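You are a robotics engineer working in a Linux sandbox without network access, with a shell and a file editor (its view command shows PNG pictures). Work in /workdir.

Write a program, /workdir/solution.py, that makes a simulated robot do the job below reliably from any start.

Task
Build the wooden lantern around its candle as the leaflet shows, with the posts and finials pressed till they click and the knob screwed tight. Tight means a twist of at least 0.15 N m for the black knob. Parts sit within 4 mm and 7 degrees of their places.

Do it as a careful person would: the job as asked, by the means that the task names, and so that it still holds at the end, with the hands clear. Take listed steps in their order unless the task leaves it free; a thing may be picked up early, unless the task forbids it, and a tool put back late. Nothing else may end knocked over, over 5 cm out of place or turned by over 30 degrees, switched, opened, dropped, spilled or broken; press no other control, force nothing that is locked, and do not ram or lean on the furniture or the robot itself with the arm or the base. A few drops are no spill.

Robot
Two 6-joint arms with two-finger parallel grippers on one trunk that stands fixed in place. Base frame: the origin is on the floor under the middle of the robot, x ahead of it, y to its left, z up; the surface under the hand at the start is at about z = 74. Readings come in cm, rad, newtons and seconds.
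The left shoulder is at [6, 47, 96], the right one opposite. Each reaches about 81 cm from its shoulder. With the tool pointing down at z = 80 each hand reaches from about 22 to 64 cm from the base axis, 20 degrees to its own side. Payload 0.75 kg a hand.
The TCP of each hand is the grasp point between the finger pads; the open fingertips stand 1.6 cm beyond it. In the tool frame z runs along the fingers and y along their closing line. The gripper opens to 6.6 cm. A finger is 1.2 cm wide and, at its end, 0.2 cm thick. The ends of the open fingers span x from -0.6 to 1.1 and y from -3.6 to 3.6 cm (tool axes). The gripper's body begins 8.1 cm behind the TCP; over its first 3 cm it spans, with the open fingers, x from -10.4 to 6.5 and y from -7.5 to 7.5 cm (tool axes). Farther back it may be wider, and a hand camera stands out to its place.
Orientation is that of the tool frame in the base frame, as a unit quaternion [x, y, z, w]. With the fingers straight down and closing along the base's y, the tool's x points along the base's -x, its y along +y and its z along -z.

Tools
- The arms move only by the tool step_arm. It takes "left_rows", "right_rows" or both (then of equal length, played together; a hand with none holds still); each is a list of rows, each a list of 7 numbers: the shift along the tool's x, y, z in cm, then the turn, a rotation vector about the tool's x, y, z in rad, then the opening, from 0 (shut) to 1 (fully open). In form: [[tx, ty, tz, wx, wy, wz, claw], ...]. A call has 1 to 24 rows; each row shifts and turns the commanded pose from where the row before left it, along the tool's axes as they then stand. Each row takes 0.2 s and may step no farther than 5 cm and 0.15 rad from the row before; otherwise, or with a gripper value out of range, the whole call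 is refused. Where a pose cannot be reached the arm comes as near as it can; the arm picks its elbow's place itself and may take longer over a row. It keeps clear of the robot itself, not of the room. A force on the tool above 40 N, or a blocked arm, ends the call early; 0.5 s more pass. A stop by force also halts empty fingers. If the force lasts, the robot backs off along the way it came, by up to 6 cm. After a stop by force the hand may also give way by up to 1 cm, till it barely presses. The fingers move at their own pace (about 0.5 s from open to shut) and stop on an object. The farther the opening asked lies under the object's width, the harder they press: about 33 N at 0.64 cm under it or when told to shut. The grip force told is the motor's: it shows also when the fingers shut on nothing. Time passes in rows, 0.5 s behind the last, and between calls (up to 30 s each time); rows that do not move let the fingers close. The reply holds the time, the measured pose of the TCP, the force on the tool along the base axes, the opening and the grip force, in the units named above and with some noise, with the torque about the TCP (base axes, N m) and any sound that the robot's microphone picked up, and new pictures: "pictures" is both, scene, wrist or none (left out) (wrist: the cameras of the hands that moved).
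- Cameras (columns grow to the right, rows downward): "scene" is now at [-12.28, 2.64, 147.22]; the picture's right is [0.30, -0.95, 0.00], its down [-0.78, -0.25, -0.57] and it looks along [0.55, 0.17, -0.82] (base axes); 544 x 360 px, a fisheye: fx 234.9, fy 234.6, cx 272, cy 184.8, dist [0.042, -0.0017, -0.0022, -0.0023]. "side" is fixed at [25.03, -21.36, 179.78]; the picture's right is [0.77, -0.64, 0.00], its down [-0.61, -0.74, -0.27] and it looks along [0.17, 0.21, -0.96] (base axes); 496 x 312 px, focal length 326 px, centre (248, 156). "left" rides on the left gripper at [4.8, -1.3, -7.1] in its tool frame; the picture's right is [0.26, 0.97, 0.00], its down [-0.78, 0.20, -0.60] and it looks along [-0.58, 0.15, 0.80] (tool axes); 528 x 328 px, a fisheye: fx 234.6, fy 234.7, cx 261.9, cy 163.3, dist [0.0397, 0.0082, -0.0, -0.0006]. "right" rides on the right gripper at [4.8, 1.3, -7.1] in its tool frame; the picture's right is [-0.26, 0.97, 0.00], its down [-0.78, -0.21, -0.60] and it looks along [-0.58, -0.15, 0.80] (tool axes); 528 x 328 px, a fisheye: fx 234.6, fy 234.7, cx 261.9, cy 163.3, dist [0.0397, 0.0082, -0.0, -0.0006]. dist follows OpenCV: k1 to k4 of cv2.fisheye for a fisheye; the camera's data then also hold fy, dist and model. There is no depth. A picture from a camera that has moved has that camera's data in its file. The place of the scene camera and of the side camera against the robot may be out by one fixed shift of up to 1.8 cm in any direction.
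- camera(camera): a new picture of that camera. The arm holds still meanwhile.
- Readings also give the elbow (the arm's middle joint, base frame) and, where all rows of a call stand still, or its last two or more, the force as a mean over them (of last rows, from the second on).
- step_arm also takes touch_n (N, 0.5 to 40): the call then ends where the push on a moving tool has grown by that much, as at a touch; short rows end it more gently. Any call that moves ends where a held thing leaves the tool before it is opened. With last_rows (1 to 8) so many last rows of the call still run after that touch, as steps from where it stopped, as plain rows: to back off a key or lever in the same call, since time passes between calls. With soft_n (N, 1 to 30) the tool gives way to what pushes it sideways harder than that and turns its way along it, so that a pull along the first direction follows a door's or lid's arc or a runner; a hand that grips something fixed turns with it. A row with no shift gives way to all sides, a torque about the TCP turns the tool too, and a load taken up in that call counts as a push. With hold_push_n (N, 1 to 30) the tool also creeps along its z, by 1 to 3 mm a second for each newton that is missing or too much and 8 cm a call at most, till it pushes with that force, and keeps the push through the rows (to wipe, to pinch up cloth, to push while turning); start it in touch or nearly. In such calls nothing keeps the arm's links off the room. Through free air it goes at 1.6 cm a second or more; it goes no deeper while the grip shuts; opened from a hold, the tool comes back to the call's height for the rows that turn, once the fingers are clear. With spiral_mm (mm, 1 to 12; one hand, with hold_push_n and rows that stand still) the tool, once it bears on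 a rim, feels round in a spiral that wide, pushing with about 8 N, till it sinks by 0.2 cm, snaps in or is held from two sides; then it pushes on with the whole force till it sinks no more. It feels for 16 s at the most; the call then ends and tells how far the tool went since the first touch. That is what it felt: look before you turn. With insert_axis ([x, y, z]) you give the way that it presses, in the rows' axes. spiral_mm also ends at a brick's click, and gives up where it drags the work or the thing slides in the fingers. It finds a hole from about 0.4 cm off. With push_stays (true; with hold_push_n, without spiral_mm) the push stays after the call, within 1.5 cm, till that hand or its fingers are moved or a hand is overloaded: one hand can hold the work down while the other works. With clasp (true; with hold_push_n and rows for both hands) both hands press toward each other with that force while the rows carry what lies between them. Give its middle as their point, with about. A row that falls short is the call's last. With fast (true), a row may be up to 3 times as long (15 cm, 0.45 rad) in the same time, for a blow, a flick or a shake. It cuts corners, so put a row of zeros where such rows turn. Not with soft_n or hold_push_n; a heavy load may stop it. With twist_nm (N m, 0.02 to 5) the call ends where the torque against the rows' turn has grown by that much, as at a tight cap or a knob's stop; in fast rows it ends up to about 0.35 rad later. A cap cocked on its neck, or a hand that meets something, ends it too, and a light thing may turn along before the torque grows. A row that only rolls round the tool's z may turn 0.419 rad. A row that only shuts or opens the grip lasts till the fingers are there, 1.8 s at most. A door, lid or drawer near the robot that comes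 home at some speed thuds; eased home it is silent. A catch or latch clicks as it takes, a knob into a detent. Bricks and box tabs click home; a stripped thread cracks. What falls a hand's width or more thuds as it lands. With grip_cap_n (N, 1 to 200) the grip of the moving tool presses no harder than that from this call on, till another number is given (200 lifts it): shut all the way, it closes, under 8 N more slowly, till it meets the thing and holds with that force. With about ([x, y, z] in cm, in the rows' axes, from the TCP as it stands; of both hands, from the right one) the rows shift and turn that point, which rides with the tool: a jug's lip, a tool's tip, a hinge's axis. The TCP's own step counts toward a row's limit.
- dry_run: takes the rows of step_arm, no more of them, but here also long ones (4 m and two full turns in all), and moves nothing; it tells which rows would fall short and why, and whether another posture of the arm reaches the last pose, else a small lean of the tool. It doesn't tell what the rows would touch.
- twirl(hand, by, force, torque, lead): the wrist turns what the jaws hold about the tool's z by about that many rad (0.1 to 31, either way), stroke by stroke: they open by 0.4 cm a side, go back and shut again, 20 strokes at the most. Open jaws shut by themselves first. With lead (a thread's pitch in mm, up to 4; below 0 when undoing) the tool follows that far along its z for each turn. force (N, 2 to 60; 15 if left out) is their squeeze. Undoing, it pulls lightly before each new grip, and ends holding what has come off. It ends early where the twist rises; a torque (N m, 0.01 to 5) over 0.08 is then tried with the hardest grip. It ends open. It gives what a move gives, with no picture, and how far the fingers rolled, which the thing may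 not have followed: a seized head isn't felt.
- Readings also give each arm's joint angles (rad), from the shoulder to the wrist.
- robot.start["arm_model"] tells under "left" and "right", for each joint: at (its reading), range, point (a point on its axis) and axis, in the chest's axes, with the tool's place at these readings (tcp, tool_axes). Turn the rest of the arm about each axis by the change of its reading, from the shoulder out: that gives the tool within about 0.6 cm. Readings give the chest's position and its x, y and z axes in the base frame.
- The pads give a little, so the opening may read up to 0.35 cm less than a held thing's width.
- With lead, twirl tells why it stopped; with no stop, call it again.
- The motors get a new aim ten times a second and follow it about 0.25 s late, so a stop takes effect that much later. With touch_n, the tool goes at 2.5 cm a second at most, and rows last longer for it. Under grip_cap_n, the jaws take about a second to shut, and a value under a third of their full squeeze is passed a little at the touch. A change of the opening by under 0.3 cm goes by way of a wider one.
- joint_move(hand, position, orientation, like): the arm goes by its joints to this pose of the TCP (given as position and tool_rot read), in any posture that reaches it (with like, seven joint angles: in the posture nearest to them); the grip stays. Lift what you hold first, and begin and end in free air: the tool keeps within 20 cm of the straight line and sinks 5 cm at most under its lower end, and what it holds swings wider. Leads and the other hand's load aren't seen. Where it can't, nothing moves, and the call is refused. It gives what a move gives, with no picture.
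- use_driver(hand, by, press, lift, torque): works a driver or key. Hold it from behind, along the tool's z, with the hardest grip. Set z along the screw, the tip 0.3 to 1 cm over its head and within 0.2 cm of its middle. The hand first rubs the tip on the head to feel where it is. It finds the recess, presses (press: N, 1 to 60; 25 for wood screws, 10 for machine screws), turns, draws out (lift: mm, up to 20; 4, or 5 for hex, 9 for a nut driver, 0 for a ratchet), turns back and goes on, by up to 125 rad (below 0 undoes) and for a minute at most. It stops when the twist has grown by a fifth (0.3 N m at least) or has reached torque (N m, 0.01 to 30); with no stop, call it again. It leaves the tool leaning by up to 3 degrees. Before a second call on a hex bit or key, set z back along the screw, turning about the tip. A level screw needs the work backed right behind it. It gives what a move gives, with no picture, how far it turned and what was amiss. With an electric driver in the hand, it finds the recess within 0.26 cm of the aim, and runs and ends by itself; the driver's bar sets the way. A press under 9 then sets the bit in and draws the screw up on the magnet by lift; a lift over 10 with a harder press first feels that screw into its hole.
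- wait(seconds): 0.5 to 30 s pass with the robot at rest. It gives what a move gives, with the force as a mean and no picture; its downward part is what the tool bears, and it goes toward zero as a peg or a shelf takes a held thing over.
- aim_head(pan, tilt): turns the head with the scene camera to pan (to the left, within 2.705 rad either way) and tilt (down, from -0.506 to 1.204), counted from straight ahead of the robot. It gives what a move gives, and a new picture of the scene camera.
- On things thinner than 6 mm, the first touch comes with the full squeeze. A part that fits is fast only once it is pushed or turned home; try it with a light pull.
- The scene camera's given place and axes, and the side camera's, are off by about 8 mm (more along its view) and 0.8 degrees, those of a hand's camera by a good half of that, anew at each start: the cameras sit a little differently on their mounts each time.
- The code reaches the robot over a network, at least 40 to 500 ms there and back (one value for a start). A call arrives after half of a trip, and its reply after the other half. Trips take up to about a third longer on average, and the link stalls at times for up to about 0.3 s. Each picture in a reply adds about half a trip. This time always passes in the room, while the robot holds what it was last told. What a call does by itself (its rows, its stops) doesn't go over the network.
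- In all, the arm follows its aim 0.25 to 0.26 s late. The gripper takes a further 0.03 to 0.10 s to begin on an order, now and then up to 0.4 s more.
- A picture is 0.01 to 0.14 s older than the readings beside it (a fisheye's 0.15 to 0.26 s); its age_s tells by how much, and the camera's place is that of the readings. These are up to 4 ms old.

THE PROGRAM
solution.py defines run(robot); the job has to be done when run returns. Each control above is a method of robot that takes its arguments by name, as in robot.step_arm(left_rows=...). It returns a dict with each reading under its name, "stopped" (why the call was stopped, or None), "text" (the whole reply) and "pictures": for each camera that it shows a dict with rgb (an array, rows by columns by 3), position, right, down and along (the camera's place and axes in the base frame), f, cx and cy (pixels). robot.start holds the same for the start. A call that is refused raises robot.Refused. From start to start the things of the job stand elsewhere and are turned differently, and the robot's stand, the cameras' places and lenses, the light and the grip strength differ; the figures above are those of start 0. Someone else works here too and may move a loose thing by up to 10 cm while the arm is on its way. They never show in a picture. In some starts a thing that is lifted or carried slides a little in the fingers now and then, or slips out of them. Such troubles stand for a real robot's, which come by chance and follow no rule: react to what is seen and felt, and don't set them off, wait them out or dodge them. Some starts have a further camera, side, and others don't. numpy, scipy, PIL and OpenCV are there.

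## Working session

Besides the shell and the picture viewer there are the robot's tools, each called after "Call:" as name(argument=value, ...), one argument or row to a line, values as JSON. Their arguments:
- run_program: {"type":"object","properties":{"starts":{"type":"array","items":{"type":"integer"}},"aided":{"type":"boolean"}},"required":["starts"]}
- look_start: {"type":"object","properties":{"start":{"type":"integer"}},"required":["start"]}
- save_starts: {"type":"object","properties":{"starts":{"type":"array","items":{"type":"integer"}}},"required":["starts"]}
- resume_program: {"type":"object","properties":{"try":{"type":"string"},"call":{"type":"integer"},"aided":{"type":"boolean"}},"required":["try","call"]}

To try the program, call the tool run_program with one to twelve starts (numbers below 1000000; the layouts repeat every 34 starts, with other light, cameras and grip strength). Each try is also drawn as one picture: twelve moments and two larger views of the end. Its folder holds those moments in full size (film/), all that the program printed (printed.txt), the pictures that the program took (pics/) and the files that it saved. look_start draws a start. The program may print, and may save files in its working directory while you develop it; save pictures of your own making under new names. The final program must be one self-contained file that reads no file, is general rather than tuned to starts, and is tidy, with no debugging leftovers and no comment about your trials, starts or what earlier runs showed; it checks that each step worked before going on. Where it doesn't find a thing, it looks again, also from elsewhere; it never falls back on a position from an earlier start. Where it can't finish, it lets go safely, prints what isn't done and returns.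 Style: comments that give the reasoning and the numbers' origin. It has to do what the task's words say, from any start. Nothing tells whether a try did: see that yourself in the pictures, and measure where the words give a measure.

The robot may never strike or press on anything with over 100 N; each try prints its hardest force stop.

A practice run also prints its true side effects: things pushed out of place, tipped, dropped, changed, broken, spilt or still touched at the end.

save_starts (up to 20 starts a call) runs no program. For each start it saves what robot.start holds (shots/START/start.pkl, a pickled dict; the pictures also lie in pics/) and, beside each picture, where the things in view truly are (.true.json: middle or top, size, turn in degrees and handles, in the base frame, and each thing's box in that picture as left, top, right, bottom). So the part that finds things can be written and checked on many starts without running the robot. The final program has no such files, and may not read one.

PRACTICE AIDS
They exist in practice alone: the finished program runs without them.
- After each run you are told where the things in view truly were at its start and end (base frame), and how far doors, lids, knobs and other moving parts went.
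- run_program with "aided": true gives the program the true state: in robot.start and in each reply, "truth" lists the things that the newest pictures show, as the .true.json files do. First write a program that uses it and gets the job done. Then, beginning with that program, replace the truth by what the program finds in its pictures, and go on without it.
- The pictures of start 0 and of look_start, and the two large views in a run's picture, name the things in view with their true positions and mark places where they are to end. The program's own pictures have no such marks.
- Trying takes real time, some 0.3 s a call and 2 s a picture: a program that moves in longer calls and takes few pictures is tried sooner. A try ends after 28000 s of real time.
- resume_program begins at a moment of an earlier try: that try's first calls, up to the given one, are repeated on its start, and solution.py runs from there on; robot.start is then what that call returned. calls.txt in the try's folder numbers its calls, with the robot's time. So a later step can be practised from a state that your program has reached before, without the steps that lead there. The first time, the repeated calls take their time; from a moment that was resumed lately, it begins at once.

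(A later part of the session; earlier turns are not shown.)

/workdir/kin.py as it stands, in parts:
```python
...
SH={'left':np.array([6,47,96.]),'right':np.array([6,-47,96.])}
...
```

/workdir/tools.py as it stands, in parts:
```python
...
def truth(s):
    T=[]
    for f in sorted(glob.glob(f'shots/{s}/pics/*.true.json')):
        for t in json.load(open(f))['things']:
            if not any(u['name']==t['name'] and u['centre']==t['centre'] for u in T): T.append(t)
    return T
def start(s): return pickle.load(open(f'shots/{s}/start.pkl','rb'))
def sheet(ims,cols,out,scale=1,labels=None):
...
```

```bash
cd /workdir; ls; cat kin.py; cat tools.py
```

```text
bundle.pkl
cal21.pkl
cal32.pkl
exp
kin.py
pics
runs
shots
solution.py
start0
t1.py
t2.py
t3.py
t4.py
t5.py
t6.py
t7.py
t8.py
tools.py
v
vis0.py
import numpy as np
from scipy.spatial.transform import Rotation as Rot
def rv(v): return Rot.from_rotvec(v).as_matrix()
def lg(R): return Rot.from_matrix(R).as_rotvec()
def Rx(a): c,s=np.cos(a),np.sin(a); return np.array([[1,0,0],[0,c,-s],[0,s,c]])
def Ry(a): c,s=np.cos(a),np.sin(a); return np.array([[c,0,s],[0,1,0],[-s,0,c]])
def Rz(a): c,s=np.cos(a),np.sin(a); return np.array([[c,-s,0],[s,c,0],[0,0,1]])
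def wrap(a): return (a+np.pi)%(2*np.pi)-np.pi
DOWN=np.diag([-1.,1,-1])
IDX=[0,1,3,4,5,6]
UP=np.array([5.95,0,30.]); L1=np.linalg.norm(UP); A1=np.arctan2(UP[0],UP[2]); L2=30.; L3=19.97
LO=np.array([-3.05,-1.81,.035,-3.05,-1.83,-3.05]); HI=np.array([3.05,1.22,3.10,3.05,2.19,3.05])
SH={'left':np.array([6,47,96.]),'right':np.array([6,-47,96.])}
SG={'left':np.array([-1,1,1,-1,1,-1.]),'right':np.ones(6)}
def fk(h,q,full=False):
    R0=Rz(q[0]);R1=R0@Ry(q[1]);R2=R1@Ry(q[2]);R3=R2@Rz(q[3]);R4=R3@Ry(q[4]);R=R4@Rz(q[5])
    e=SH[h]+R1@UP;w=e+R2[:,2]*L2;p=w+R[:,2]*L3
    if full: return p,R,np.array([SH[h],SH[h],e,w,w,w]),np.array([[0,0,1],R0[:,1],R0[:,1],R2[:,2],R3[:,1],R[:,2]])
    return p,R
def jac(h,q):
    p,R,P,A=fk(h,q,True); return np.r_[np.cross(A,p-P).T,A.T]
def ik(h,p,R,near=None):
    w=p-R[:,2]*L3-SH[h]; d=np.linalg.norm(w); c=(d*d-L1*L1-L2*L2)/(2*L1*L2)
    if abs(c)>1: return None
    b=np.arccos(c); q0=np.arctan2(w[1],w[0]); q1=np.arctan2(np.hypot(w[0],w[1]),w[2])-np.arctan2(L2*np.sin(b),L1+L2*c)-A1; q2=b+A1
    M=(Rz(q0)@Ry(q1+q2)).T@R
    q4=np.arccos(np.clip(M[2,2],-1,1)); q3=np.arctan2(M[1,2],M[0,2]); q5=np.arctan2(M[2,1],-M[2,0])
    S=[np.array([q0,q1,q2,q3,q4,q5]),np.array([q0,q1,q2,wrap(q3+np.pi),-q4,wrap(q5+np.pi)])]
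    if near is None: near=np.array([0,0,0,0,1,0])
    S.sort(key=lambda q:np.abs(q-near)[3:].sum())
    for q in S:
        if (q>=LO).all() and (q<=HI).all(): return q
    return None
def pose(r,h): return np.array(r[h+'_position']),Rot.from_quat(r[h+'_tool_rot']).as_matrix()
def joints(r,h): return np.array(r[h+'_joint angles'])[IDX]*SG[h]
def aim(az,tilt,roll=0.): return Rz(az)@Ry(-tilt)@DOWN@Rz(roll)
import json,pickle,glob,numpy as np
from PIL import Image, ImageDraw
def truth(s):
    T=[]
    for f in sorted(glob.glob(f'shots/{s}/pics/*.true.json')):
        for t in json.load(open(f))['things']:
            if not any(u['name']==t['name'] and u['centre']==t['centre'] for u in T): T.append(t)
    return T
def start(s): return pickle.load(open(f'shots/{s}/start.pkl','rb'))
def sheet(ims,cols,out,scale=1,labels=None):
    ims=[Image.fromarray(i) if isinstance(i,np.ndarray) else i for i in ims]
    ims=[i.resize((int(i.width*scale),int(i.height*scale)),Image.LANCZOS) for i in ims]
    w=max(i.width for i in ims);h=max(i.height for i in ims)
    S=Image.new('RGB',(w*cols,h*((len(ims)+cols-1)//cols)))
    d=ImageDraw.Draw(S)
    for k,i in enumerate(ims):
        S.paste(i,(k%cols*w,k//cols*h))
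        if labels: d.text((k%cols*w+3,k//cols*h+3),str(labels[k]),fill=(255,0,0))
    S.save(out)
import cv2
def cam_R(p): return np.array([p['right'],p['down'],p['along']],float).T
def ray(p,uv):
    uv=np.atleast_2d(np.array(uv,float))
    x=(uv[:,0]-p['cx'])/p['f']; y=(uv[:,1]-p['cy'])/p.get('fy',p['f'])
    if p.get('model')=='fisheye':
        td=np.hypot(x,y)+1e-12; k=p['dist']; t=td.copy()
        for _ in range(8):
            t2=t*t; t-= (t*(1+t2*(k[0]+t2*(k[1]+t2*(k[2]+t2*k[3]))))-td)/(1+t2*(3*k[0]+t2*(5*k[1]+t2*(7*k[2]+t2*9*k[3]))))
        d=np.c_[x/td*np.sin(t),y/td*np.sin(t),np.cos(t)]
    else:
        d=np.c_[x,y,np.ones_like(x)]; d/=np.linalg.norm(d,axis=1)[:,None]
    return d@cam_R(p).T
def proj(p,X):
    X=np.atleast_2d(X); c=(X-np.array(p['position']))@cam_R(p)
    if p.get('model')=='fisheye':
        r=np.hypot(c[:,0],c[:,1])+1e-12; t=np.arctan2(r,c[:,2]); k=p['dist']; t2=t*t
        s=t*(1+t2*(k[0]+t2*(k[1]+t2*(k[2]+t2*k[3]))))/r
    else: s=1/c[:,2]
    return np.c_[p['cx']+p['f']*c[:,0]*s,p['cy']+p.get('fy',p['f'])*c[:,1]*s]
def tri(obs):
    A=np.zeros((3,3));b=np.zeros(3)
    for p,uv in obs:
        d=ray(p,uv)[0]; M=np.eye(3)-np.outer(d,d); A+=M; b+=M@np.array(p['position'])
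    return np.linalg.solve(A,b)
def onplane(p,uv,z):
    d=ray(p,uv); o=np.array(p['position']); return o+d*((z-o[2])/d[:,2])[:,None]
```

```bash
cd /workdir; cat exp/base1.py; cat vis0.py; cat t2.py
```

```text
import numpy as np
from scipy.spatial.transform import Rotation as Rot
def rv(v): return Rot.from_rotvec(v).as_matrix()
def lg(R): return Rot.from_matrix(R).as_rotvec()
def Rx(a): c,s=np.cos(a),np.sin(a); return np.array([[1,0,0],[0,c,-s],[0,s,c]])
def Ry(a): c,s=np.cos(a),np.sin(a); return np.array([[c,0,s],[0,1,0],[-s,0,c]])
def Rz(a): c,s=np.cos(a),np.sin(a); return np.array([[c,-s,0],[s,c,0],[0,0,1]])
def wrap(a): return (a+np.pi)%(2*np.pi)-np.pi
DOWN=np.diag([-1.,1,-1])
IDX=[0,1,3,4,5,6]
UP=np.array([5.95,0,30.]); L1=np.linalg.norm(UP); A1=np.arctan2(UP[0],UP[2]); L2=30.; L3=19.97
LO=np.array([-3.05,-1.81,.035,-3.05,-1.83,-3.05]); HI=np.array([3.05,1.22,3.10,3.05,2.19,3.05])
SH={'left':np.array([6,47,96.]),'right':np.array([6,-47,96.])}
SG={'left':np.array([-1,1,1,-1,1,-1.]),'right':np.ones(6)}
def fk(h,q,full=False):
    R0=Rz(q[0]);R1=R0@Ry(q[1]);R2=R1@Ry(q[2]);R3=R2@Rz(q[3]);R4=R3@Ry(q[4]);R=R4@Rz(q[5])
    e=SH[h]+R1@UP;w=e+R2[:,2]*L2;p=w+R[:,2]*L3
    if full: return p,R,np.array([SH[h],SH[h],e,w,w,w]),np.array([[0,0,1],R0[:,1],R0[:,1],R2[:,2],R3[:,1],R[:,2]])
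    return p,R
def jac(h,q):
    p,R,P,A=fk(h,q,True); return np.r_[np.cross(A,p-P).T,A.T]
def ik(h,p,R,near=None):
    w=p-R[:,2]*L3-SH[h]; d=np.linalg.norm(w); c=(d*d-L1*L1-L2*L2)/(2*L1*L2)
    if abs(c)>1: return None
    b=np.arccos(c); q0=np.arctan2(w[1],w[0]); q1=np.arctan2(np.hypot(w[0],w[1]),w[2])-np.arctan2(L2*np.sin(b),L1+L2*c)-A1; q2=b+A1
    M=(Rz(q0)@Ry(q1+q2)).T@R
    q4=np.arccos(np.clip(M[2,2],-1,1)); q3=np.arctan2(M[1,2],M[0,2]); q5=np.arctan2(M[2,1],-M[2,0])
    S=[np.array([q0,q1,q2,q3,q4,q5]),np.array([q0,q1,q2,wrap(q3+np.pi),-q4,wrap(q5+np.pi)])]
    if near is None: near=np.array([0,0,0,0,1,0])
    S.sort(key=lambda q:np.abs(q-near)[3:].sum())
    for q in S:
        if (q>=LO).all() and (q<=HI).all(): return q
    return None
def pose(r,h): return np.array(r[h+'_position']),Rot.from_quat(r[h+'_tool_rot']).as_matrix()
def joints(r,h): return np.array(r[h+'_joint angles'])[IDX]*SG[h]
def aim(az,tilt,roll=0.): return Rz(az)@Ry(-tilt)@DOWN@Rz(roll)
import pickle,time,os
np.set_printoptions(precision=3,suppress=True,linewidth=200)
LOG=[]
class Bot:
    def __init__(s,robot):
        s.r=robot; s.last=robot.start; LOG.append(('start',{},robot.start,None))
        s.cmd={h:pose(s.last,h) for h in SH}; s.grip={'left':1.,'right':1.}
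        s.qc={h:ik(h,*s.cmd[h],joints(s.last,h)) for h in SH}
    def q(s,h): return ik(h,*pose(s.last,h),joints(s.last,h))
    def call(s,name,tag=None,**k):
        r=getattr(s.r,name)(**k)
        if 'left_position' in r: s.last=r
        LOG.append((name,k,r,dict(tag=tag,qc=dict(s.qc))))
        ex=[l for l in r['text'].split('\n') if not l.startswith(('time','left_','right_','chest','head pan')) and 'joints allow' not in l]
        if ex or r.get('stopped'): print(f'[{len(LOG)-1}] {name} {tag} stopped={r.get("stopped")}',ex)
        return r
    def play(s,h,Q,pictures='none',tag=None,**k):
        rows=[];p0,R0=s.cmd[h]
        for q in Q:
            p,R=fk(h,q); rows.append([float(x) for x in [*(R0.T@(p-p0)),*lg(R0.T@R),s.grip[h]]]); p0,R0=p,R
        s.cmd[h]=(p0,R0); s.qc[h]=np.array(Q[-1])
        while rows:
            r=s.call('step_arm',tag=tag,**{h+'_rows':rows[:24]},pictures=pictures if len(rows)<=24 else 'none',**k); rows=rows[24:]
        return r
    def move(s,h,p,R=None,grip=None,step=3.5,astep=.14,hold=0,joint=False,**k):
        p0,R0=s.cmd[h]; R=R0 if R is None else R; p=np.array(p,float)
        if grip is not None: s.grip[h]=grip
        q0=s.qc[h]; q1=ik(h,p,R,None if joint else q0)
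        if q1 is None: print('UNREACHABLE',h,p); return
        if joint:
            P=[fk(h,q0+(q1-q0)*t) for t in np.linspace(0,1,41)]
            n=int(np.ceil(max(max(np.linalg.norm(a[0]-b[0])/step,np.linalg.norm(lg(a[1].T@b[1]))/astep) for a,b in zip(P,P[1:]))*40+1e-6))
            Q=[q0+(q1-q0)*(i+1)/n for i in range(n)]
        else:
            w=lg(R0.T@R); n=int(max(1,np.ceil(np.linalg.norm(p-p0)/step),np.ceil(np.linalg.norm(w)/astep))); Q=[]
            for i in range(n):
                q0=ik(h,p0+(p-p0)*(i+1)/n,R0@rv(w*(i+1)/n),q0)
                if q0 is None: print('PATH FAIL'); return s.move(h,p,R,step=step,hold=hold,joint=True,**k)
                Q.append(q0)
        return s.play(h,Q+[Q[-1]]*hold,**k)
    def settle(s,h,p,R,n=2,**k):
        s.move(h,p,R); qt=ik(h,np.array(p,float),R,s.qc[h])
        for i in range(n): r=s.play(h,[s.qc[h]+qt-s.q(h)]*2,**(k if i==n-1 else {}))
        return r
    def view(s,h,target,az,tilt,d,roll=0,**k):
        R=aim(az,tilt,roll); return s.move(h,np.array(target)-R@[-1.5,0,d],R,hold=2,pictures='wrist',**k)
def save(): pickle.dump(LOG,open('log.pkl','wb'))
from kin import *
import cv2
from scipy import ndimage
class Shape:
    def __init__(s): s.boxes=[];s.cyls=[];s.balls=[];s.lines=[];s.rings=[]
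    def line(s,a,b,n=None): s.lines.append((np.array(a,float),np.array(b,float),n)); return s
    def loop(s,P,n=None):
        for a,b in zip(P,[*P[1:],P[0]]): s.line(a,b,n)
        return s
    def square(s,x,y,z,w,n=None,d=None):
        d=d or w; return s.loop([(x+i*w/2,y+j*d/2,z) for i,j in((1,1),(-1,1),(-1,-1),(1,-1))],n)
    def box(s,x,y,z0,z1,w,d=None,n=8,nz=2,edges=True,foot=True):
        d=d or w; s.boxes.append((np.array([x-w/2,y-d/2,z0]),np.array([x+w/2,y+d/2,z1])))
        if edges:
            s.square(x,y,z1,w,n,d)
            if foot: s.square(x,y,z0,w,n,d)
            for i in(1,-1):
                for j in(1,-1): s.line((x+i*w/2,y+j*d/2,z0),(x+i*w/2,y+j*d/2,z1),nz)
        return s
    def cyl(s,x,y,z0,z1,r,n=16,nz=3,ends=(1,1)):
        s.cyls.append((x,y,z0,z1,r,nz))
        for z,e in zip((z0,z1),ends):
            if e: s.rings.append((x,y,z,r,n))
        return s
    def ball(s,z,r,rz=None,n=32): s.balls.append((z,r,rz or r,n)); return s
    def outline(s,eye):
        X=[];T=[]
        for a,b,n in s.lines:
            t=(np.arange(n)+.75)/(n+.5); X.append(a+t[:,None]*(b-a)); T.append(np.tile((b-a)/np.linalg.norm(b-a),(n,1)))
        for x,y,z,r,n in s.rings:
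            a=np.arange(n)*2*np.pi/n; X.append(np.c_[x+r*np.cos(a),y+r*np.sin(a),np.full(n,z)]); T.append(np.c_[-np.sin(a),np.cos(a),0*a])
        for x,y,z0,z1,r,n in s.cyls:
            a=np.arctan2(eye[1]-y,eye[0]-x); b=np.arccos(min(r/np.hypot(eye[1]-y,eye[0]-x),1)); t=(np.arange(n)+.5)/n
            for g in(a+b,a-b): X.append(np.c_[np.full(n,x+r*np.cos(g)),np.full(n,y+r*np.sin(g)),z0+t*(z1-z0)]); T.append(np.tile([0,0,1.],(n,1)))
        for z,r,rz,n in s.balls:
            sc=np.array([r,r,rz]); e=(eye-[0,0,z])/sc; d=np.linalg.norm(e); u=np.cross(e,[.6,.8,0]); u/=np.linalg.norm(u); v=np.cross(e/d,u); a=np.arange(n)[:,None]*2*np.pi/n
            X.append((e/d/d+np.sqrt(1-1/d/d)*(u*np.cos(a)+v*np.sin(a)))*sc+[0,0,z]); T.append((v*np.cos(a)-u*np.sin(a))*sc/r)
        return np.vstack(X),np.vstack(T)
    def hides(s,X,eye,eps=.015):
        D=eye-X; D=np.where(np.abs(D)<1e-9,1e-9,D); hid=np.zeros(len(X),bool)
        for lo,hi in s.boxes:
            a=(lo+eps-X)/D;b=(hi-eps-X)/D; t0=np.minimum(a,b).max(1);t1=np.maximum(a,b).min(1); hid|=(t1>np.maximum(t0,0))&(t0<1)
        def roots(o,d):
            A=(d*d).sum(1);B=(o*d).sum(1);q=B*B-A*((o*o).sum(1)-1); w=np.sqrt(np.maximum(q,0)); return (-B-w)/A,(-B+w)/A
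        for x,y,z0,z1,r,_ in s.cyls:
            t0,t1=roots((X[:,:2]-[x,y])/(r-eps),D[:,:2]/(r-eps)); a=(z0+eps-X[:,2])/D[:,2];b=(z1-eps-X[:,2])/D[:,2]
            t0=np.maximum(t0,np.minimum(a,b));t1=np.minimum(t1,np.maximum(a,b)); hid|=(t1>np.maximum(t0,0))&(t0<1)
        for z,r,rz,_ in s.balls:
            sc=np.array([r,r,rz])-eps; t0,t1=roots((X-[0,0,z])/sc,D/sc); hid|=(t1>np.maximum(t0,0))&(t0<1)
        return hid
class Shot:
    def __init__(s,p):
        s.p=p; s.rgb=p['rgb']; s.img=np.sqrt(p['rgb'].astype(np.float32)+8)*10
        U,_,V=np.linalg.svd(np.array([p['right'],p['down'],p['along']]).T); s.R=U@V; s.t=np.array(p['position'],float)
        g=cv2.GaussianBlur(p['rgb'],(0,0),1).astype(int); dark=(g.max(2)<75)&(np.ptp(g,axis=2)<14)
        lab,n=ndimage.label(dark); big=np.bincount(lab.ravel())>1500; big[0]=False
        s.ok=~ndimage.binary_dilation(big[lab],iterations=4); s.ok[:3]=s.ok[-3:]=False; s.ok[:,:3]=s.ok[:,-3:]=False
    def px(s,c):
        p=s.p
        if p.get('model')=='fisheye':
            r=np.hypot(c[...,0],c[...,1])+1e-12; t=np.arctan2(r,c[...,2]); k=p['dist']; t2=t*t; f=t*(1+t2*(k[0]+t2*(k[1]+t2*(k[2]+t2*k[3]))))/r
        else: f=1/np.maximum(c[...,2],1e-3)
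        return np.stack([p['cx']+p['f']*c[...,0]*f,p['cy']+p.get('fy',p['f'])*c[...,1]*f],-1)
    def proj(s,X): return s.px((X-s.t)@s.R)
    def usable(s,uv):
        i=np.clip(np.round(uv).astype(int),0,[s.ok.shape[1]-1,s.ok.shape[0]-1]); return s.ok[i[...,1],i[...,0]]
    def normals(s,X,T):
        uv=s.proj(X); t=s.proj(X+.02*T)-uv; l=np.linalg.norm(t,axis=1); t/=l[:,None]+1e-12; return uv,np.c_[t[:,1],-t[:,0]],l/.02
    def profile(s,uv,n,reach):
        k=np.arange(-reach-1,reach+1.01,.5); t=np.c_[-n[:,1],n[:,0]]; P=0
        for o in(-1.2,0,1.2):
            m=(uv[:,None]+o*t[:,None]+k[None,:,None]*n[:,None]).astype(np.float32); P=P+cv2.remap(s.img,m[...,0],m[...,1],cv2.INTER_CUBIC,borderMode=cv2.BORDER_REPLICATE)/3
        return np.linalg.norm(P[:,3:]-P[:,:-3],axis=2)/1.5,(k[3:]+k[:-3])/2
    def find(s,uv,n,reach,floor=3):
        G,k=s.profile(uv,n,reach); pk=np.zeros_like(G); pk[:,1:-1]=(G[:,1:-1]>=G[:,:-2])&(G[:,1:-1]>G[:,2:])
        sc=pk*np.sqrt(G)*np.exp(-.5*(k/(reach*.6))**2)*(G>floor); i=np.clip(sc.argmax(1),1,len(k)-2); r=np.arange(len(uv))
        a,b,c=G[r,i-1],G[r,i],G[r,i+1]; off=k[i]+.25*(a-c)/np.minimum(a-2*b+c,-1e-6)
        return np.where(sc.max(1)>0,off,0),np.where(sc.max(1)>0,b,0)
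def visible(shot,things,i):
    sh,R,t=things[i]; X,T=sh.outline((shot.t-t)@R); X=X@R.T+t; T=T@R.T
    uv,n,l=shot.normals(X,T); ok=shot.usable(uv)&(l*np.linalg.norm(X-shot.t,axis=1)>50)
    for s2,R2,t2 in things:
        j=np.flatnonzero(ok)
        if len(j): ok[j]=~s2.hides((X[j]-t2)@R2,(shot.t-t2)@R2)
    return X,T,ok
def draw(shot,things,sc=2,crop=None):
    im=cv2.resize(shot.rgb,None,fx=sc,fy=sc,interpolation=cv2.INTER_CUBIC)
    for i in range(len(things)):
        X,T,ok=visible(shot,things,i)
        for u in (shot.proj(X[ok])+.5)*sc-.5: cv2.circle(im,(int(u[0]*16),int(u[1]*16)),14,(255,0,0),-1,cv2.LINE_AA,4)
    return im if crop is None else im[crop[1]*sc:crop[3]*sc,crop[0]*sc:crop[2]*sc]
D0=dict(bw=14.5,bh=2.,pitch=10.,hole=1.3,pegr=.4,pegh=.7, pw=2.,pz0=1.2,pz1=14.2,pinr=.35,groove=.7, rw=13.2,rh=1.,rpitch=10.,sq=1.2,sqh=4.5,scr=.35,rpinr=.35,rpinh=.7,bhole=1.35,bar=1.,top=1.)
def shapes(D):
    S={}; C=[(i*D['pitch']/2,j*D['pitch']/2) for i in(1,-1) for j in(1,-1)]
    s=S['lantern base']=Shape().box(0,0,0,D['bh'],D['bw'],n=20).cyl(0,0,D['bh'],D['bh']+D['pegh'],D['pegr'],8,1,(0,1))
    for x,y in C: s.square(x,y,D['bh'],D['hole'],3)
    S['corner post']=Shape().box(0,0,D['pz0'],D['pz1'],D['pw'],n=2,nz=12,foot=False).cyl(0,0,D['pz1'],15,D['pinr'],8,1,(0,1))
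    s=S['roof plate']=Shape().box(0,0,0,D['rh'],D['rw'],n=20).box(0,0,D['rh'],D['sqh'],D['sq'],n=2,nz=5).cyl(0,0,D['sqh'],7.8,D['scr'],8,4,(0,1))
    for x,y in C: s.cyl(x/D['pitch']*D['rpitch'],y/D['pitch']*D['rpitch'],D['rh'],D['rh']+D['rpinh'],D['rpinr'],8,1,(0,1))
    for n,w in(('large',5.8),('medium',4.5),('small',3.2)): S[n+' roof block']=Shape().box(0,0,0,1.2,w,n=int(w*2)).square(0,0,1.2,D['bhole'],3)
    s=S['cross panel']=Shape().box(0,0,12.8-D['top'],12.8,8.6,.5,edges=False)
    for y in(.25,-.25):
        s.line((-4.3,y,12.8),(4.3,y,12.8),10)
        for x in(4.3,-4.3): s.line((x,y,1),(x,y,12.8),12)
    for x in(1,-1): s.box(x*(4.3-D['bar']/2),0,0,12.8,D['bar'],.5,edges=False)
    S['candle dish']=Shape().cyl(0,0,0,1.5,2.9,32,1)
    S['battery candle']=Shape().cyl(0,0,0,7,2.2,24,8,(1,0))
    S['white bead']=Shape().ball(.9,1.2,1.05)
    return S
def world(T,S):
    return [(S[t['name']],Rz(np.radians(t['yaw'])),np.array([*t['centre'][:2],t['foot_top_z'][0]])) for t in T if t['name'] in S and t['tilt']==0]
def fitcam(shot,things,reaches=(8,5,3,2,2),sig=(1.,.06)):
    R0,t0=shot.R.copy(),shot.t.copy()
    for reach in reaches:
        V=[visible(shot,things,i) for i in range(len(things))]; X=np.vstack([x[o] for x,t,o in V]);T=np.vstack([t[o] for x,t,o in V])
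        if len(X)<20: return 0,0,None
        uv,n,_=shot.normals(X,T); off,g=shot.find(uv,n,reach); m=uv+off[:,None]*n
        for it in range(4):
            c=(X-shot.t)@shot.R; u=shot.px(c); r=((m-u)*n).sum(1)
            G=np.stack([((shot.px(c+1e-3*e)-u)*n).sum(1)/1e-3 for e in np.eye(3)],1)@shot.R.T
            J=-np.c_[G,np.cross(X-shot.t,G)]; w=(g>0)/(1+(r/(reach*.25))**2)**2/.7**2
            Pr=np.diag([sig[0]**-2]*3+[sig[1]**-2]*3); e=np.r_[t0-shot.t,lg(R0@shot.R.T)]
            H=J.T@(J*w[:,None])+Pr; d=np.linalg.solve(H,J.T@(w*r)+Pr@e); shot.t=shot.t+d[:3]; shot.R=rv(d[3:])@shot.R
    good=(g>0)&(np.abs(r)<.8)
    return good.sum(),good.mean(),np.linalg.inv(H)
def coarse(shot,things,ang=.12):
    V=[visible(shot,things,i) for i in range(len(things))]; X=np.vstack([x[o] for x,t,o in V]);T=np.vstack([t[o] for x,t,o in V])
    if len(X)<20: return
    uv,n,_=shot.normals(X,T); b=cv2.GaussianBlur(shot.img,(0,0),1.); gx=cv2.Sobel(b,-1,1,0)/8;gy=cv2.Sobel(b,-1,0,1)/8
    maps=[]
    for a in np.arange(8)*np.pi/8:
        al=np.linalg.norm(gx*np.cos(a)+gy*np.sin(a),axis=2); ac=np.linalg.norm(-gx*np.sin(a)+gy*np.cos(a),axis=2); v=np.maximum(al-1.5*ac,0)
        m=cv2.GaussianBlur(v/(v+4)*shot.ok,(0,0),1.5); maps.append(m-cv2.GaussianBlur(m,(0,0),6))
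    maps=np.array(maps); o=np.round(np.arctan2(n[:,1],n[:,0])/np.pi*8).astype(int)%8
    g=np.arange(-ang,ang+1e-6,.01); W=np.array([(a,b,c) for a in g for b in g for c in np.arange(-.1,.101,.025)])
    c=(X-shot.t)@shot.R; sel=np.random.default_rng(0).permutation(len(c))[:250]; U=np.round(shot.px(np.einsum('nj,kji->kni',c[sel],rv(W)))).astype(int)
    sc=maps[o[sel],np.clip(U[...,1],0,maps.shape[1]-1),np.clip(U[...,0],0,maps.shape[2]-1)].sum(1)
    shot.R=shot.R@rv(W[sc.argmax()])
from vis0 import *
from tools import sheet,truth
import pickle,sys
from scipy.optimize import least_squares
np.set_printoptions(precision=2,suppress=True,linewidth=200)
def levers(h,q):
    p,R,P,A=fk(h,q,True); g=np.array([0,0,-1.]); e,w=P[2],P[3]
    M=[(1,SH[h]*.4+e*.6,.8),(2,e*.6+w*.4,.9),(4,w*.55+p*.45,.8)]
    return np.array([sum(m*np.cross(c-P[j],g)@A[j] for k,c,m in M if k>=min(j,4)) for j in range(6)])/50
def camerr(h,q,R0,t0,x):
    # x: 6 joint offsets, 6 hand-eye (tool frame), 6 base, 3 sag
    q2=q+x[:6]; tau=levers(h,q); q2[[1,2,4]]+=x[18:21]*tau[[1,2,4]]
    p,R=fk(h,q); p2,R2=fk(h,q2); Rb=rv(x[15:18]); p2=SH[h]+Rb@(p2-SH[h])+x[12:15]; R2=Rb@R2
    return R2@rv(x[9:12])@R.T@R0, p2+R2@(R.T@(t0-p)+x[6:9])
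SIG=np.r_[[.04]*6,[.5]*3,[.02]*3,[.3]*3,[.01]*3,[.03]*3]
def fitarm(h,obs,sig=SIG):
    def f(x):
        r=[x/sig]
        for q,R0,t0,R,t,W in obs:
            Rm,tm=camerr(h,q,R0,t0,x); r.append(W@np.r_[tm-t,lg(Rm@R.T)])
        return np.concatenate(r)
    return least_squares(f,np.zeros(21),x_scale=sig,loss='soft_l1').x
def load(s):
    L=pickle.load(open(f'runs/005_start{s}/log.pkl','rb')); O=[]
    for i,h,R,t,N,fr,C in pickle.load(open(f'cal{s}.pkl','rb')):
        r=L[i][2]; sh=Shot(r['pictures'][h]); sh.R0,sh.t0=sh.R,sh.t; sh.R,sh.t=R,t; sh.h=h; sh.q=joints(r,h); sh.fr=fr; sh.C=C; sh.i=i; sh.qc=L[i][3]['qc'][h]; O.append(sh)
    return O
def white(C): return np.linalg.cholesky(np.linalg.inv(C+np.diag([.1**2]*3+[.003**2]*3))).T
if __name__=='__main__':
  D=dict(D0,pitch=9.7,rpitch=9.7,rh=1.5); S=shapes(D)
  for s in (21,32):
    O=load(s); W=world(truth(s),S)
    for h in SH:
        A=[o for o in O if o.h==h]
        for it in range(3):
            thr=np.quantile([o.fr for o in A],[.75,.5,.25][it])
            x=fitarm(h,[(o.q,o.R0,o.t0,o.R,o.t,white(o.C)) for o in A if o.fr>=thr])
            for o in A:
                R,t=o.R,o.t; o.R,o.t=camerr(h,o.q,o.R0,o.t0,x); N,fr,C=fitcam(o,W,(12,8,5,3,2,2) if it==0 else (5,3,2,2),(.5,.02))
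                if fr>o.fr or it==2: o.fr,o.C=fr,C
                else: o.R,o.t=R,t
            print(s,h,np.mean([o.fr for o in A]).round(2),np.min([o.fr for o in A]).round(2))
        print(' dq',np.degrees(x[:6]),'he',x[6:9],np.degrees(x[9:12]),'base',x[12:15],np.degrees(x[15:18]),'sag',np.degrees(x[18:]))
    pickle.dump([(o.i,o.h,o.R,o.t,0,o.fr,o.C) for o in O],open(f'cal{s}.pkl','wb'))
```

View /workdir/start0/pics/000_scene.png

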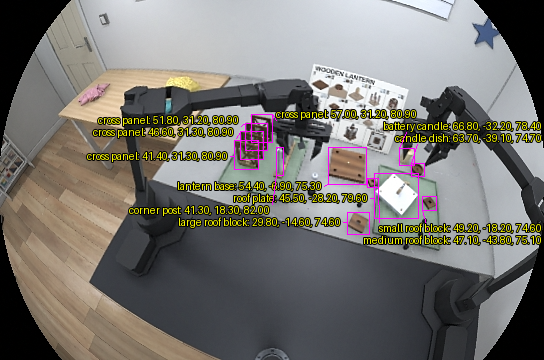

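```bash
cd /workdir; export OMP_NUM_THREADS=1 OPENBLAS_NUM_THREADS=1; python -c "
from tools import *
ims=[];lab=[]
for s in range(0,34,3):
    p=start(s)['pictures']
    ims.append(p['side']['rgb']); lab.append(s)
sheet(ims,3,'v/a.png',1,lab)
"; ls runs; ls runs/003_start0/pics | head -50; ls v
```

```text
003_start0
004_start0
004_start2
004_start5
005_start0
005_start21
005_start32
000_left.json
000_left.png
000_right.json
000_right.png
000_scene.json
000_scene.png
000_side.json
000_side.png
008_scene.json
008_scene.png
009_right.json
009_right.png
010_right.json
010_right.png
012_right.json
012_right.png
013_right.json
013_right.png
014_right.json
014_right.png
017_right.json
017_right.png
017_scene.json
017_scene.png
018_right.json
018_right.png
020_right.json
020_right.png
022_right.json
022_right.png
024_right.json
024_right.png
028_right.json
028_right.png
029_right.json
029_right.png
031_right.json
031_right.png
032_right.json
032_right.png
036_left.json
036_left.png
037_left.json
037_left.png
039_left.json
039_left.png
040_left.json
040_left.png
044_left.json
044_left.png
a.png
b.png
s0_left.png
s0_right.png
s0_scene.png
s0_side.png
```

View /workdir/v/a.png

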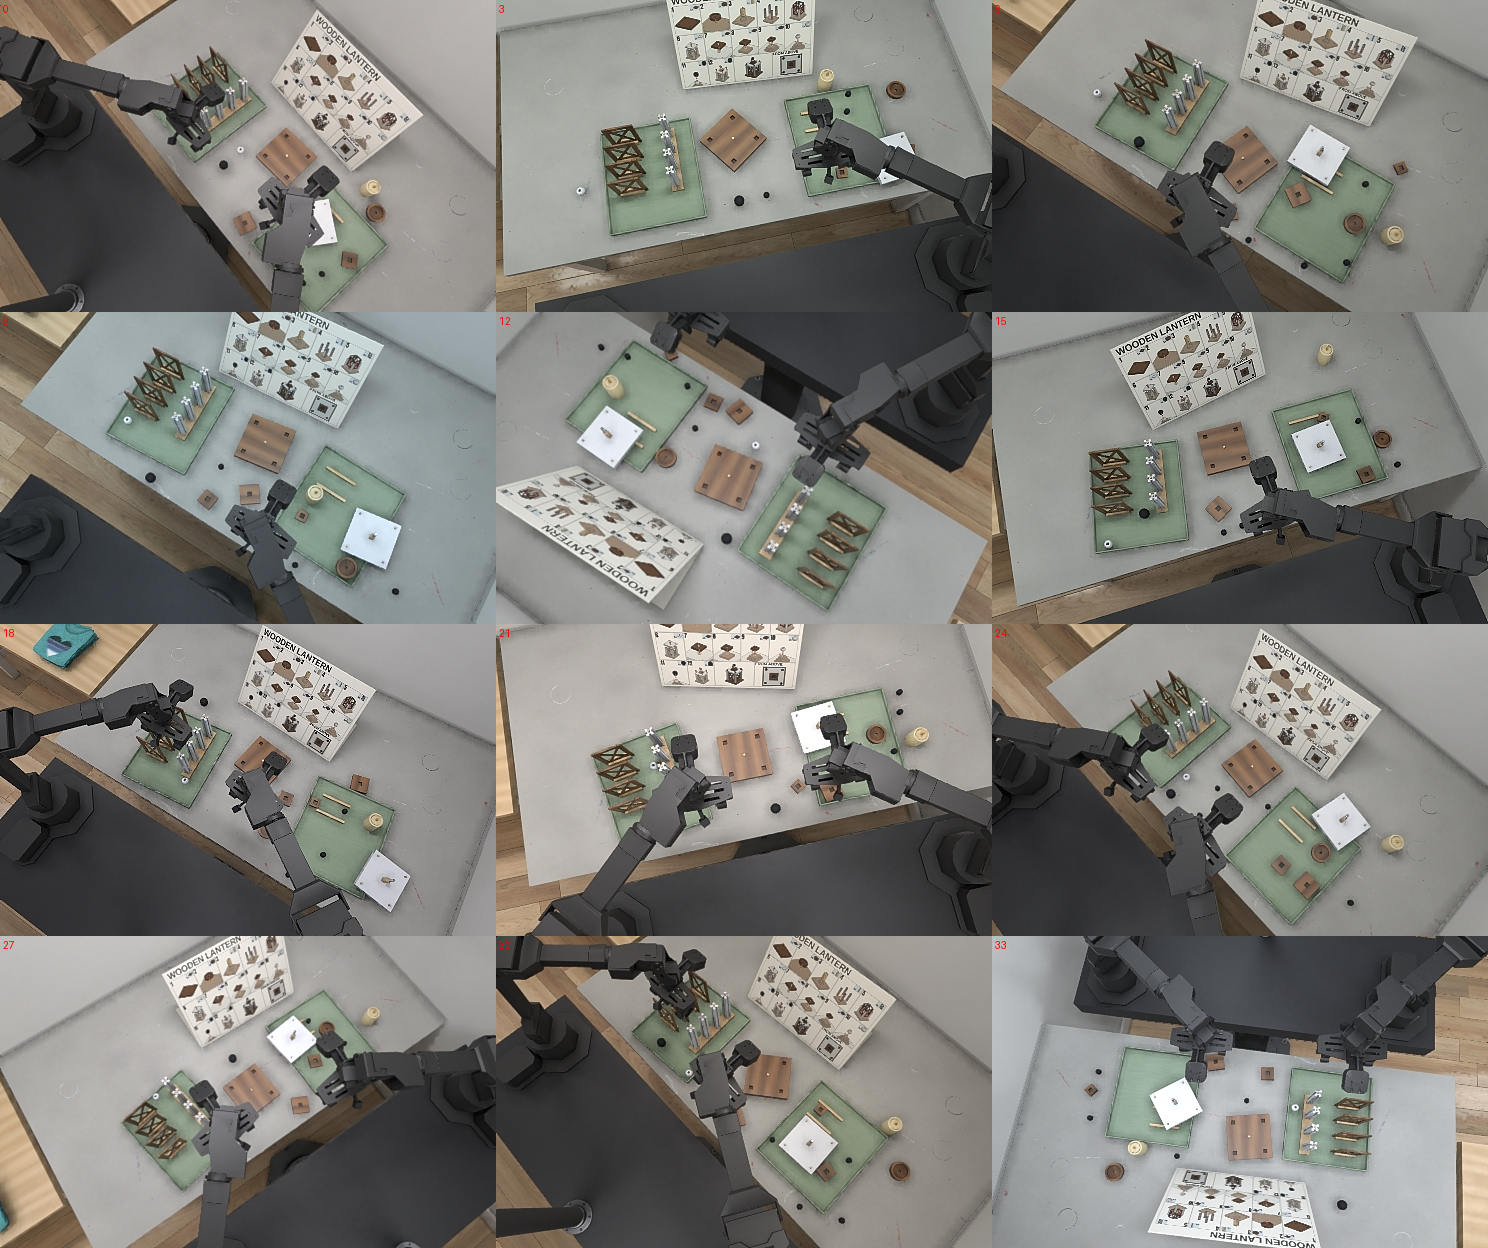

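```bash
cd /workdir; export OMP_NUM_THREADS=1 OPENBLAS_NUM_THREADS=1; python -c "
from tools import *
from kin import *
import collections
A=collections.defaultdict(list)
for s in range(34):
    T=truth(s); row=[]
    for t in T:
        c=np.array(t['centre']); r={h:np.hypot(*(c-SH[h])[:2]) for h in SH}
        A[t['name']].append((min(r.values()),r['left'],r['right']))
        if t['name']=='lantern base': print(s,c[:2],t['yaw'],round(r['left']),round(r['right']),end=' | ')
print()
for k,v in A.items():
    v=np.array(v); print(k,len(v),'min r',np.quantile(v[:,0],[0,.1,.5,.9,.97,1]).round(),'left',np.quantile(v[:,1],[0,.5,.9,1]).round(),'right',np.quantile(v[:,2],[0,.5,.9,1]).round())
"; python -c "
from tools import *
import json,glob
ims=[Image.open(f'runs/003_start0/pics/{n}.png') for n in ('012_right','014_right','018_right','022_right','029_right','037_left')]
sheet(ims,3,'v/a.png',1)"
```

```text
0 [54.4 -6.9] -86.0 72 63 | 1 [62.3 10.3] 137.0 67 80 | 2 [53.9 -1.3] 23.0 68 66 | 3 [54.3  2.7] -54.0 66 69 | 4 [ 57.9 -11.3] -50.0 78 63 | 5 [54.9  1. ] 11.0 67 69 | 6 [47.7 -7.6] -20.0 69 57 | 7 [59.2 -3. ] 100.0 73 69 | 8 [49.6 10. ] 99.0 57 72 | 9 [62.2 11. ] -81.0 67 81 | 10 [50.1 -5.2] -180.0 68 61 | 11 [41.8 -4. ] -174.0 62 56 | 12 [52.  10.4] -169.0 59 74 | 13 [51.  -1.7] -89.0 66 64 | 14 [54.7 -1. ] -96.0 68 67 | 15 [56.4 -7.3] 88.0 74 64 | 16 [40.4  4. ] 93.0 55 62 | 17 [59.4  6.7] -109.0 67 76 | 18 [55.1  1.5] -9.0 67 69 | 19 [55.3 -3.5] 16.0 71 66 | 20 [55.5 -8.3] -100.0 74 63 | 21 [47.2  3.2] -1.0 60 65 | 22 [49.5 10.6] -98.0 57 72 | 23 [58.9  8.3] -165.0 66 77 | 24 [58.8  3.8] -95.0 68 73 | 25 [58.6 -3.3] -92.0 73 68 | 26 [50.7 -7.5] -112.0 70 60 | 27 [46.9  7.7] -176.0 57 68 | 28 [63.2 12.8] -95.0 67 83 | 29 [51.2  6.1] 105.0 61 70 | 30 [48.8 -5.3] -141.0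 68 60 | 31 [57.4 -2.8] -155.0 72 68 | 32 [48.6 -0.7] 91.0 64 63 | 33 [53.1  3.9] 11.0 64 69 | 
lantern base 34 min r [55. 57. 64. 68. 68. 69.] left [55. 67. 73. 78.] right [56. 68. 76. 83.]
candle dish 34 min r [29. 35. 47. 63. 65. 67.] left [ 66.  99. 112. 119.] right [29. 47. 63. 67.]
battery candle 34 min r [27. 38. 52. 69. 72. 75.] left [ 70. 100. 112. 119.] right [27. 52. 69. 75.]
cross panel 136 min r [33. 39. 48. 57. 60. 64.] left [33. 48. 57. 64.] right [ 79.  93. 104. 113.]
roof plate 34 min r [33. 40. 52. 62. 65. 68.] left [ 55.  86.  96. 108.] right [33. 52. 62. 68.]
large roof block 32 min r [37. 40. 48. 57. 62. 69.] left [ 46.  68.  89. 113.] right [37. 48. 64. 77.]
medium roof block 33 min r [29. 33. 47. 59. 64. 69.] left [ 45.  77. 110. 117.] right [29. 47. 62. 71.]
small roof block 33 min r [25. 32. 49. 57. 64. 70.] left [ 59.  90. 107. 117.] right [25. 49. 57. 70.]
white bead 34 min r [26. 31. 46. 60. 62. 63.] left [26. 46. 60. 63.] right [ 56.  83. 102. 108.]
corner post 136 min r [38. 43. 53. 61. 64. 70.] left [38. 53. 61. 70.] right [ 67.  83.  93. 103.]
black knob 3 min r [42. 44. 51. 63. 65. 66.] left [42. 51. 63. 66.] right [59. 68. 85. 89.]
small finial 1 min r [52. 52. 52. 52. 52. 52.] left [95. 95. 95. 95.] right [52. 52. 52. 52.]
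```

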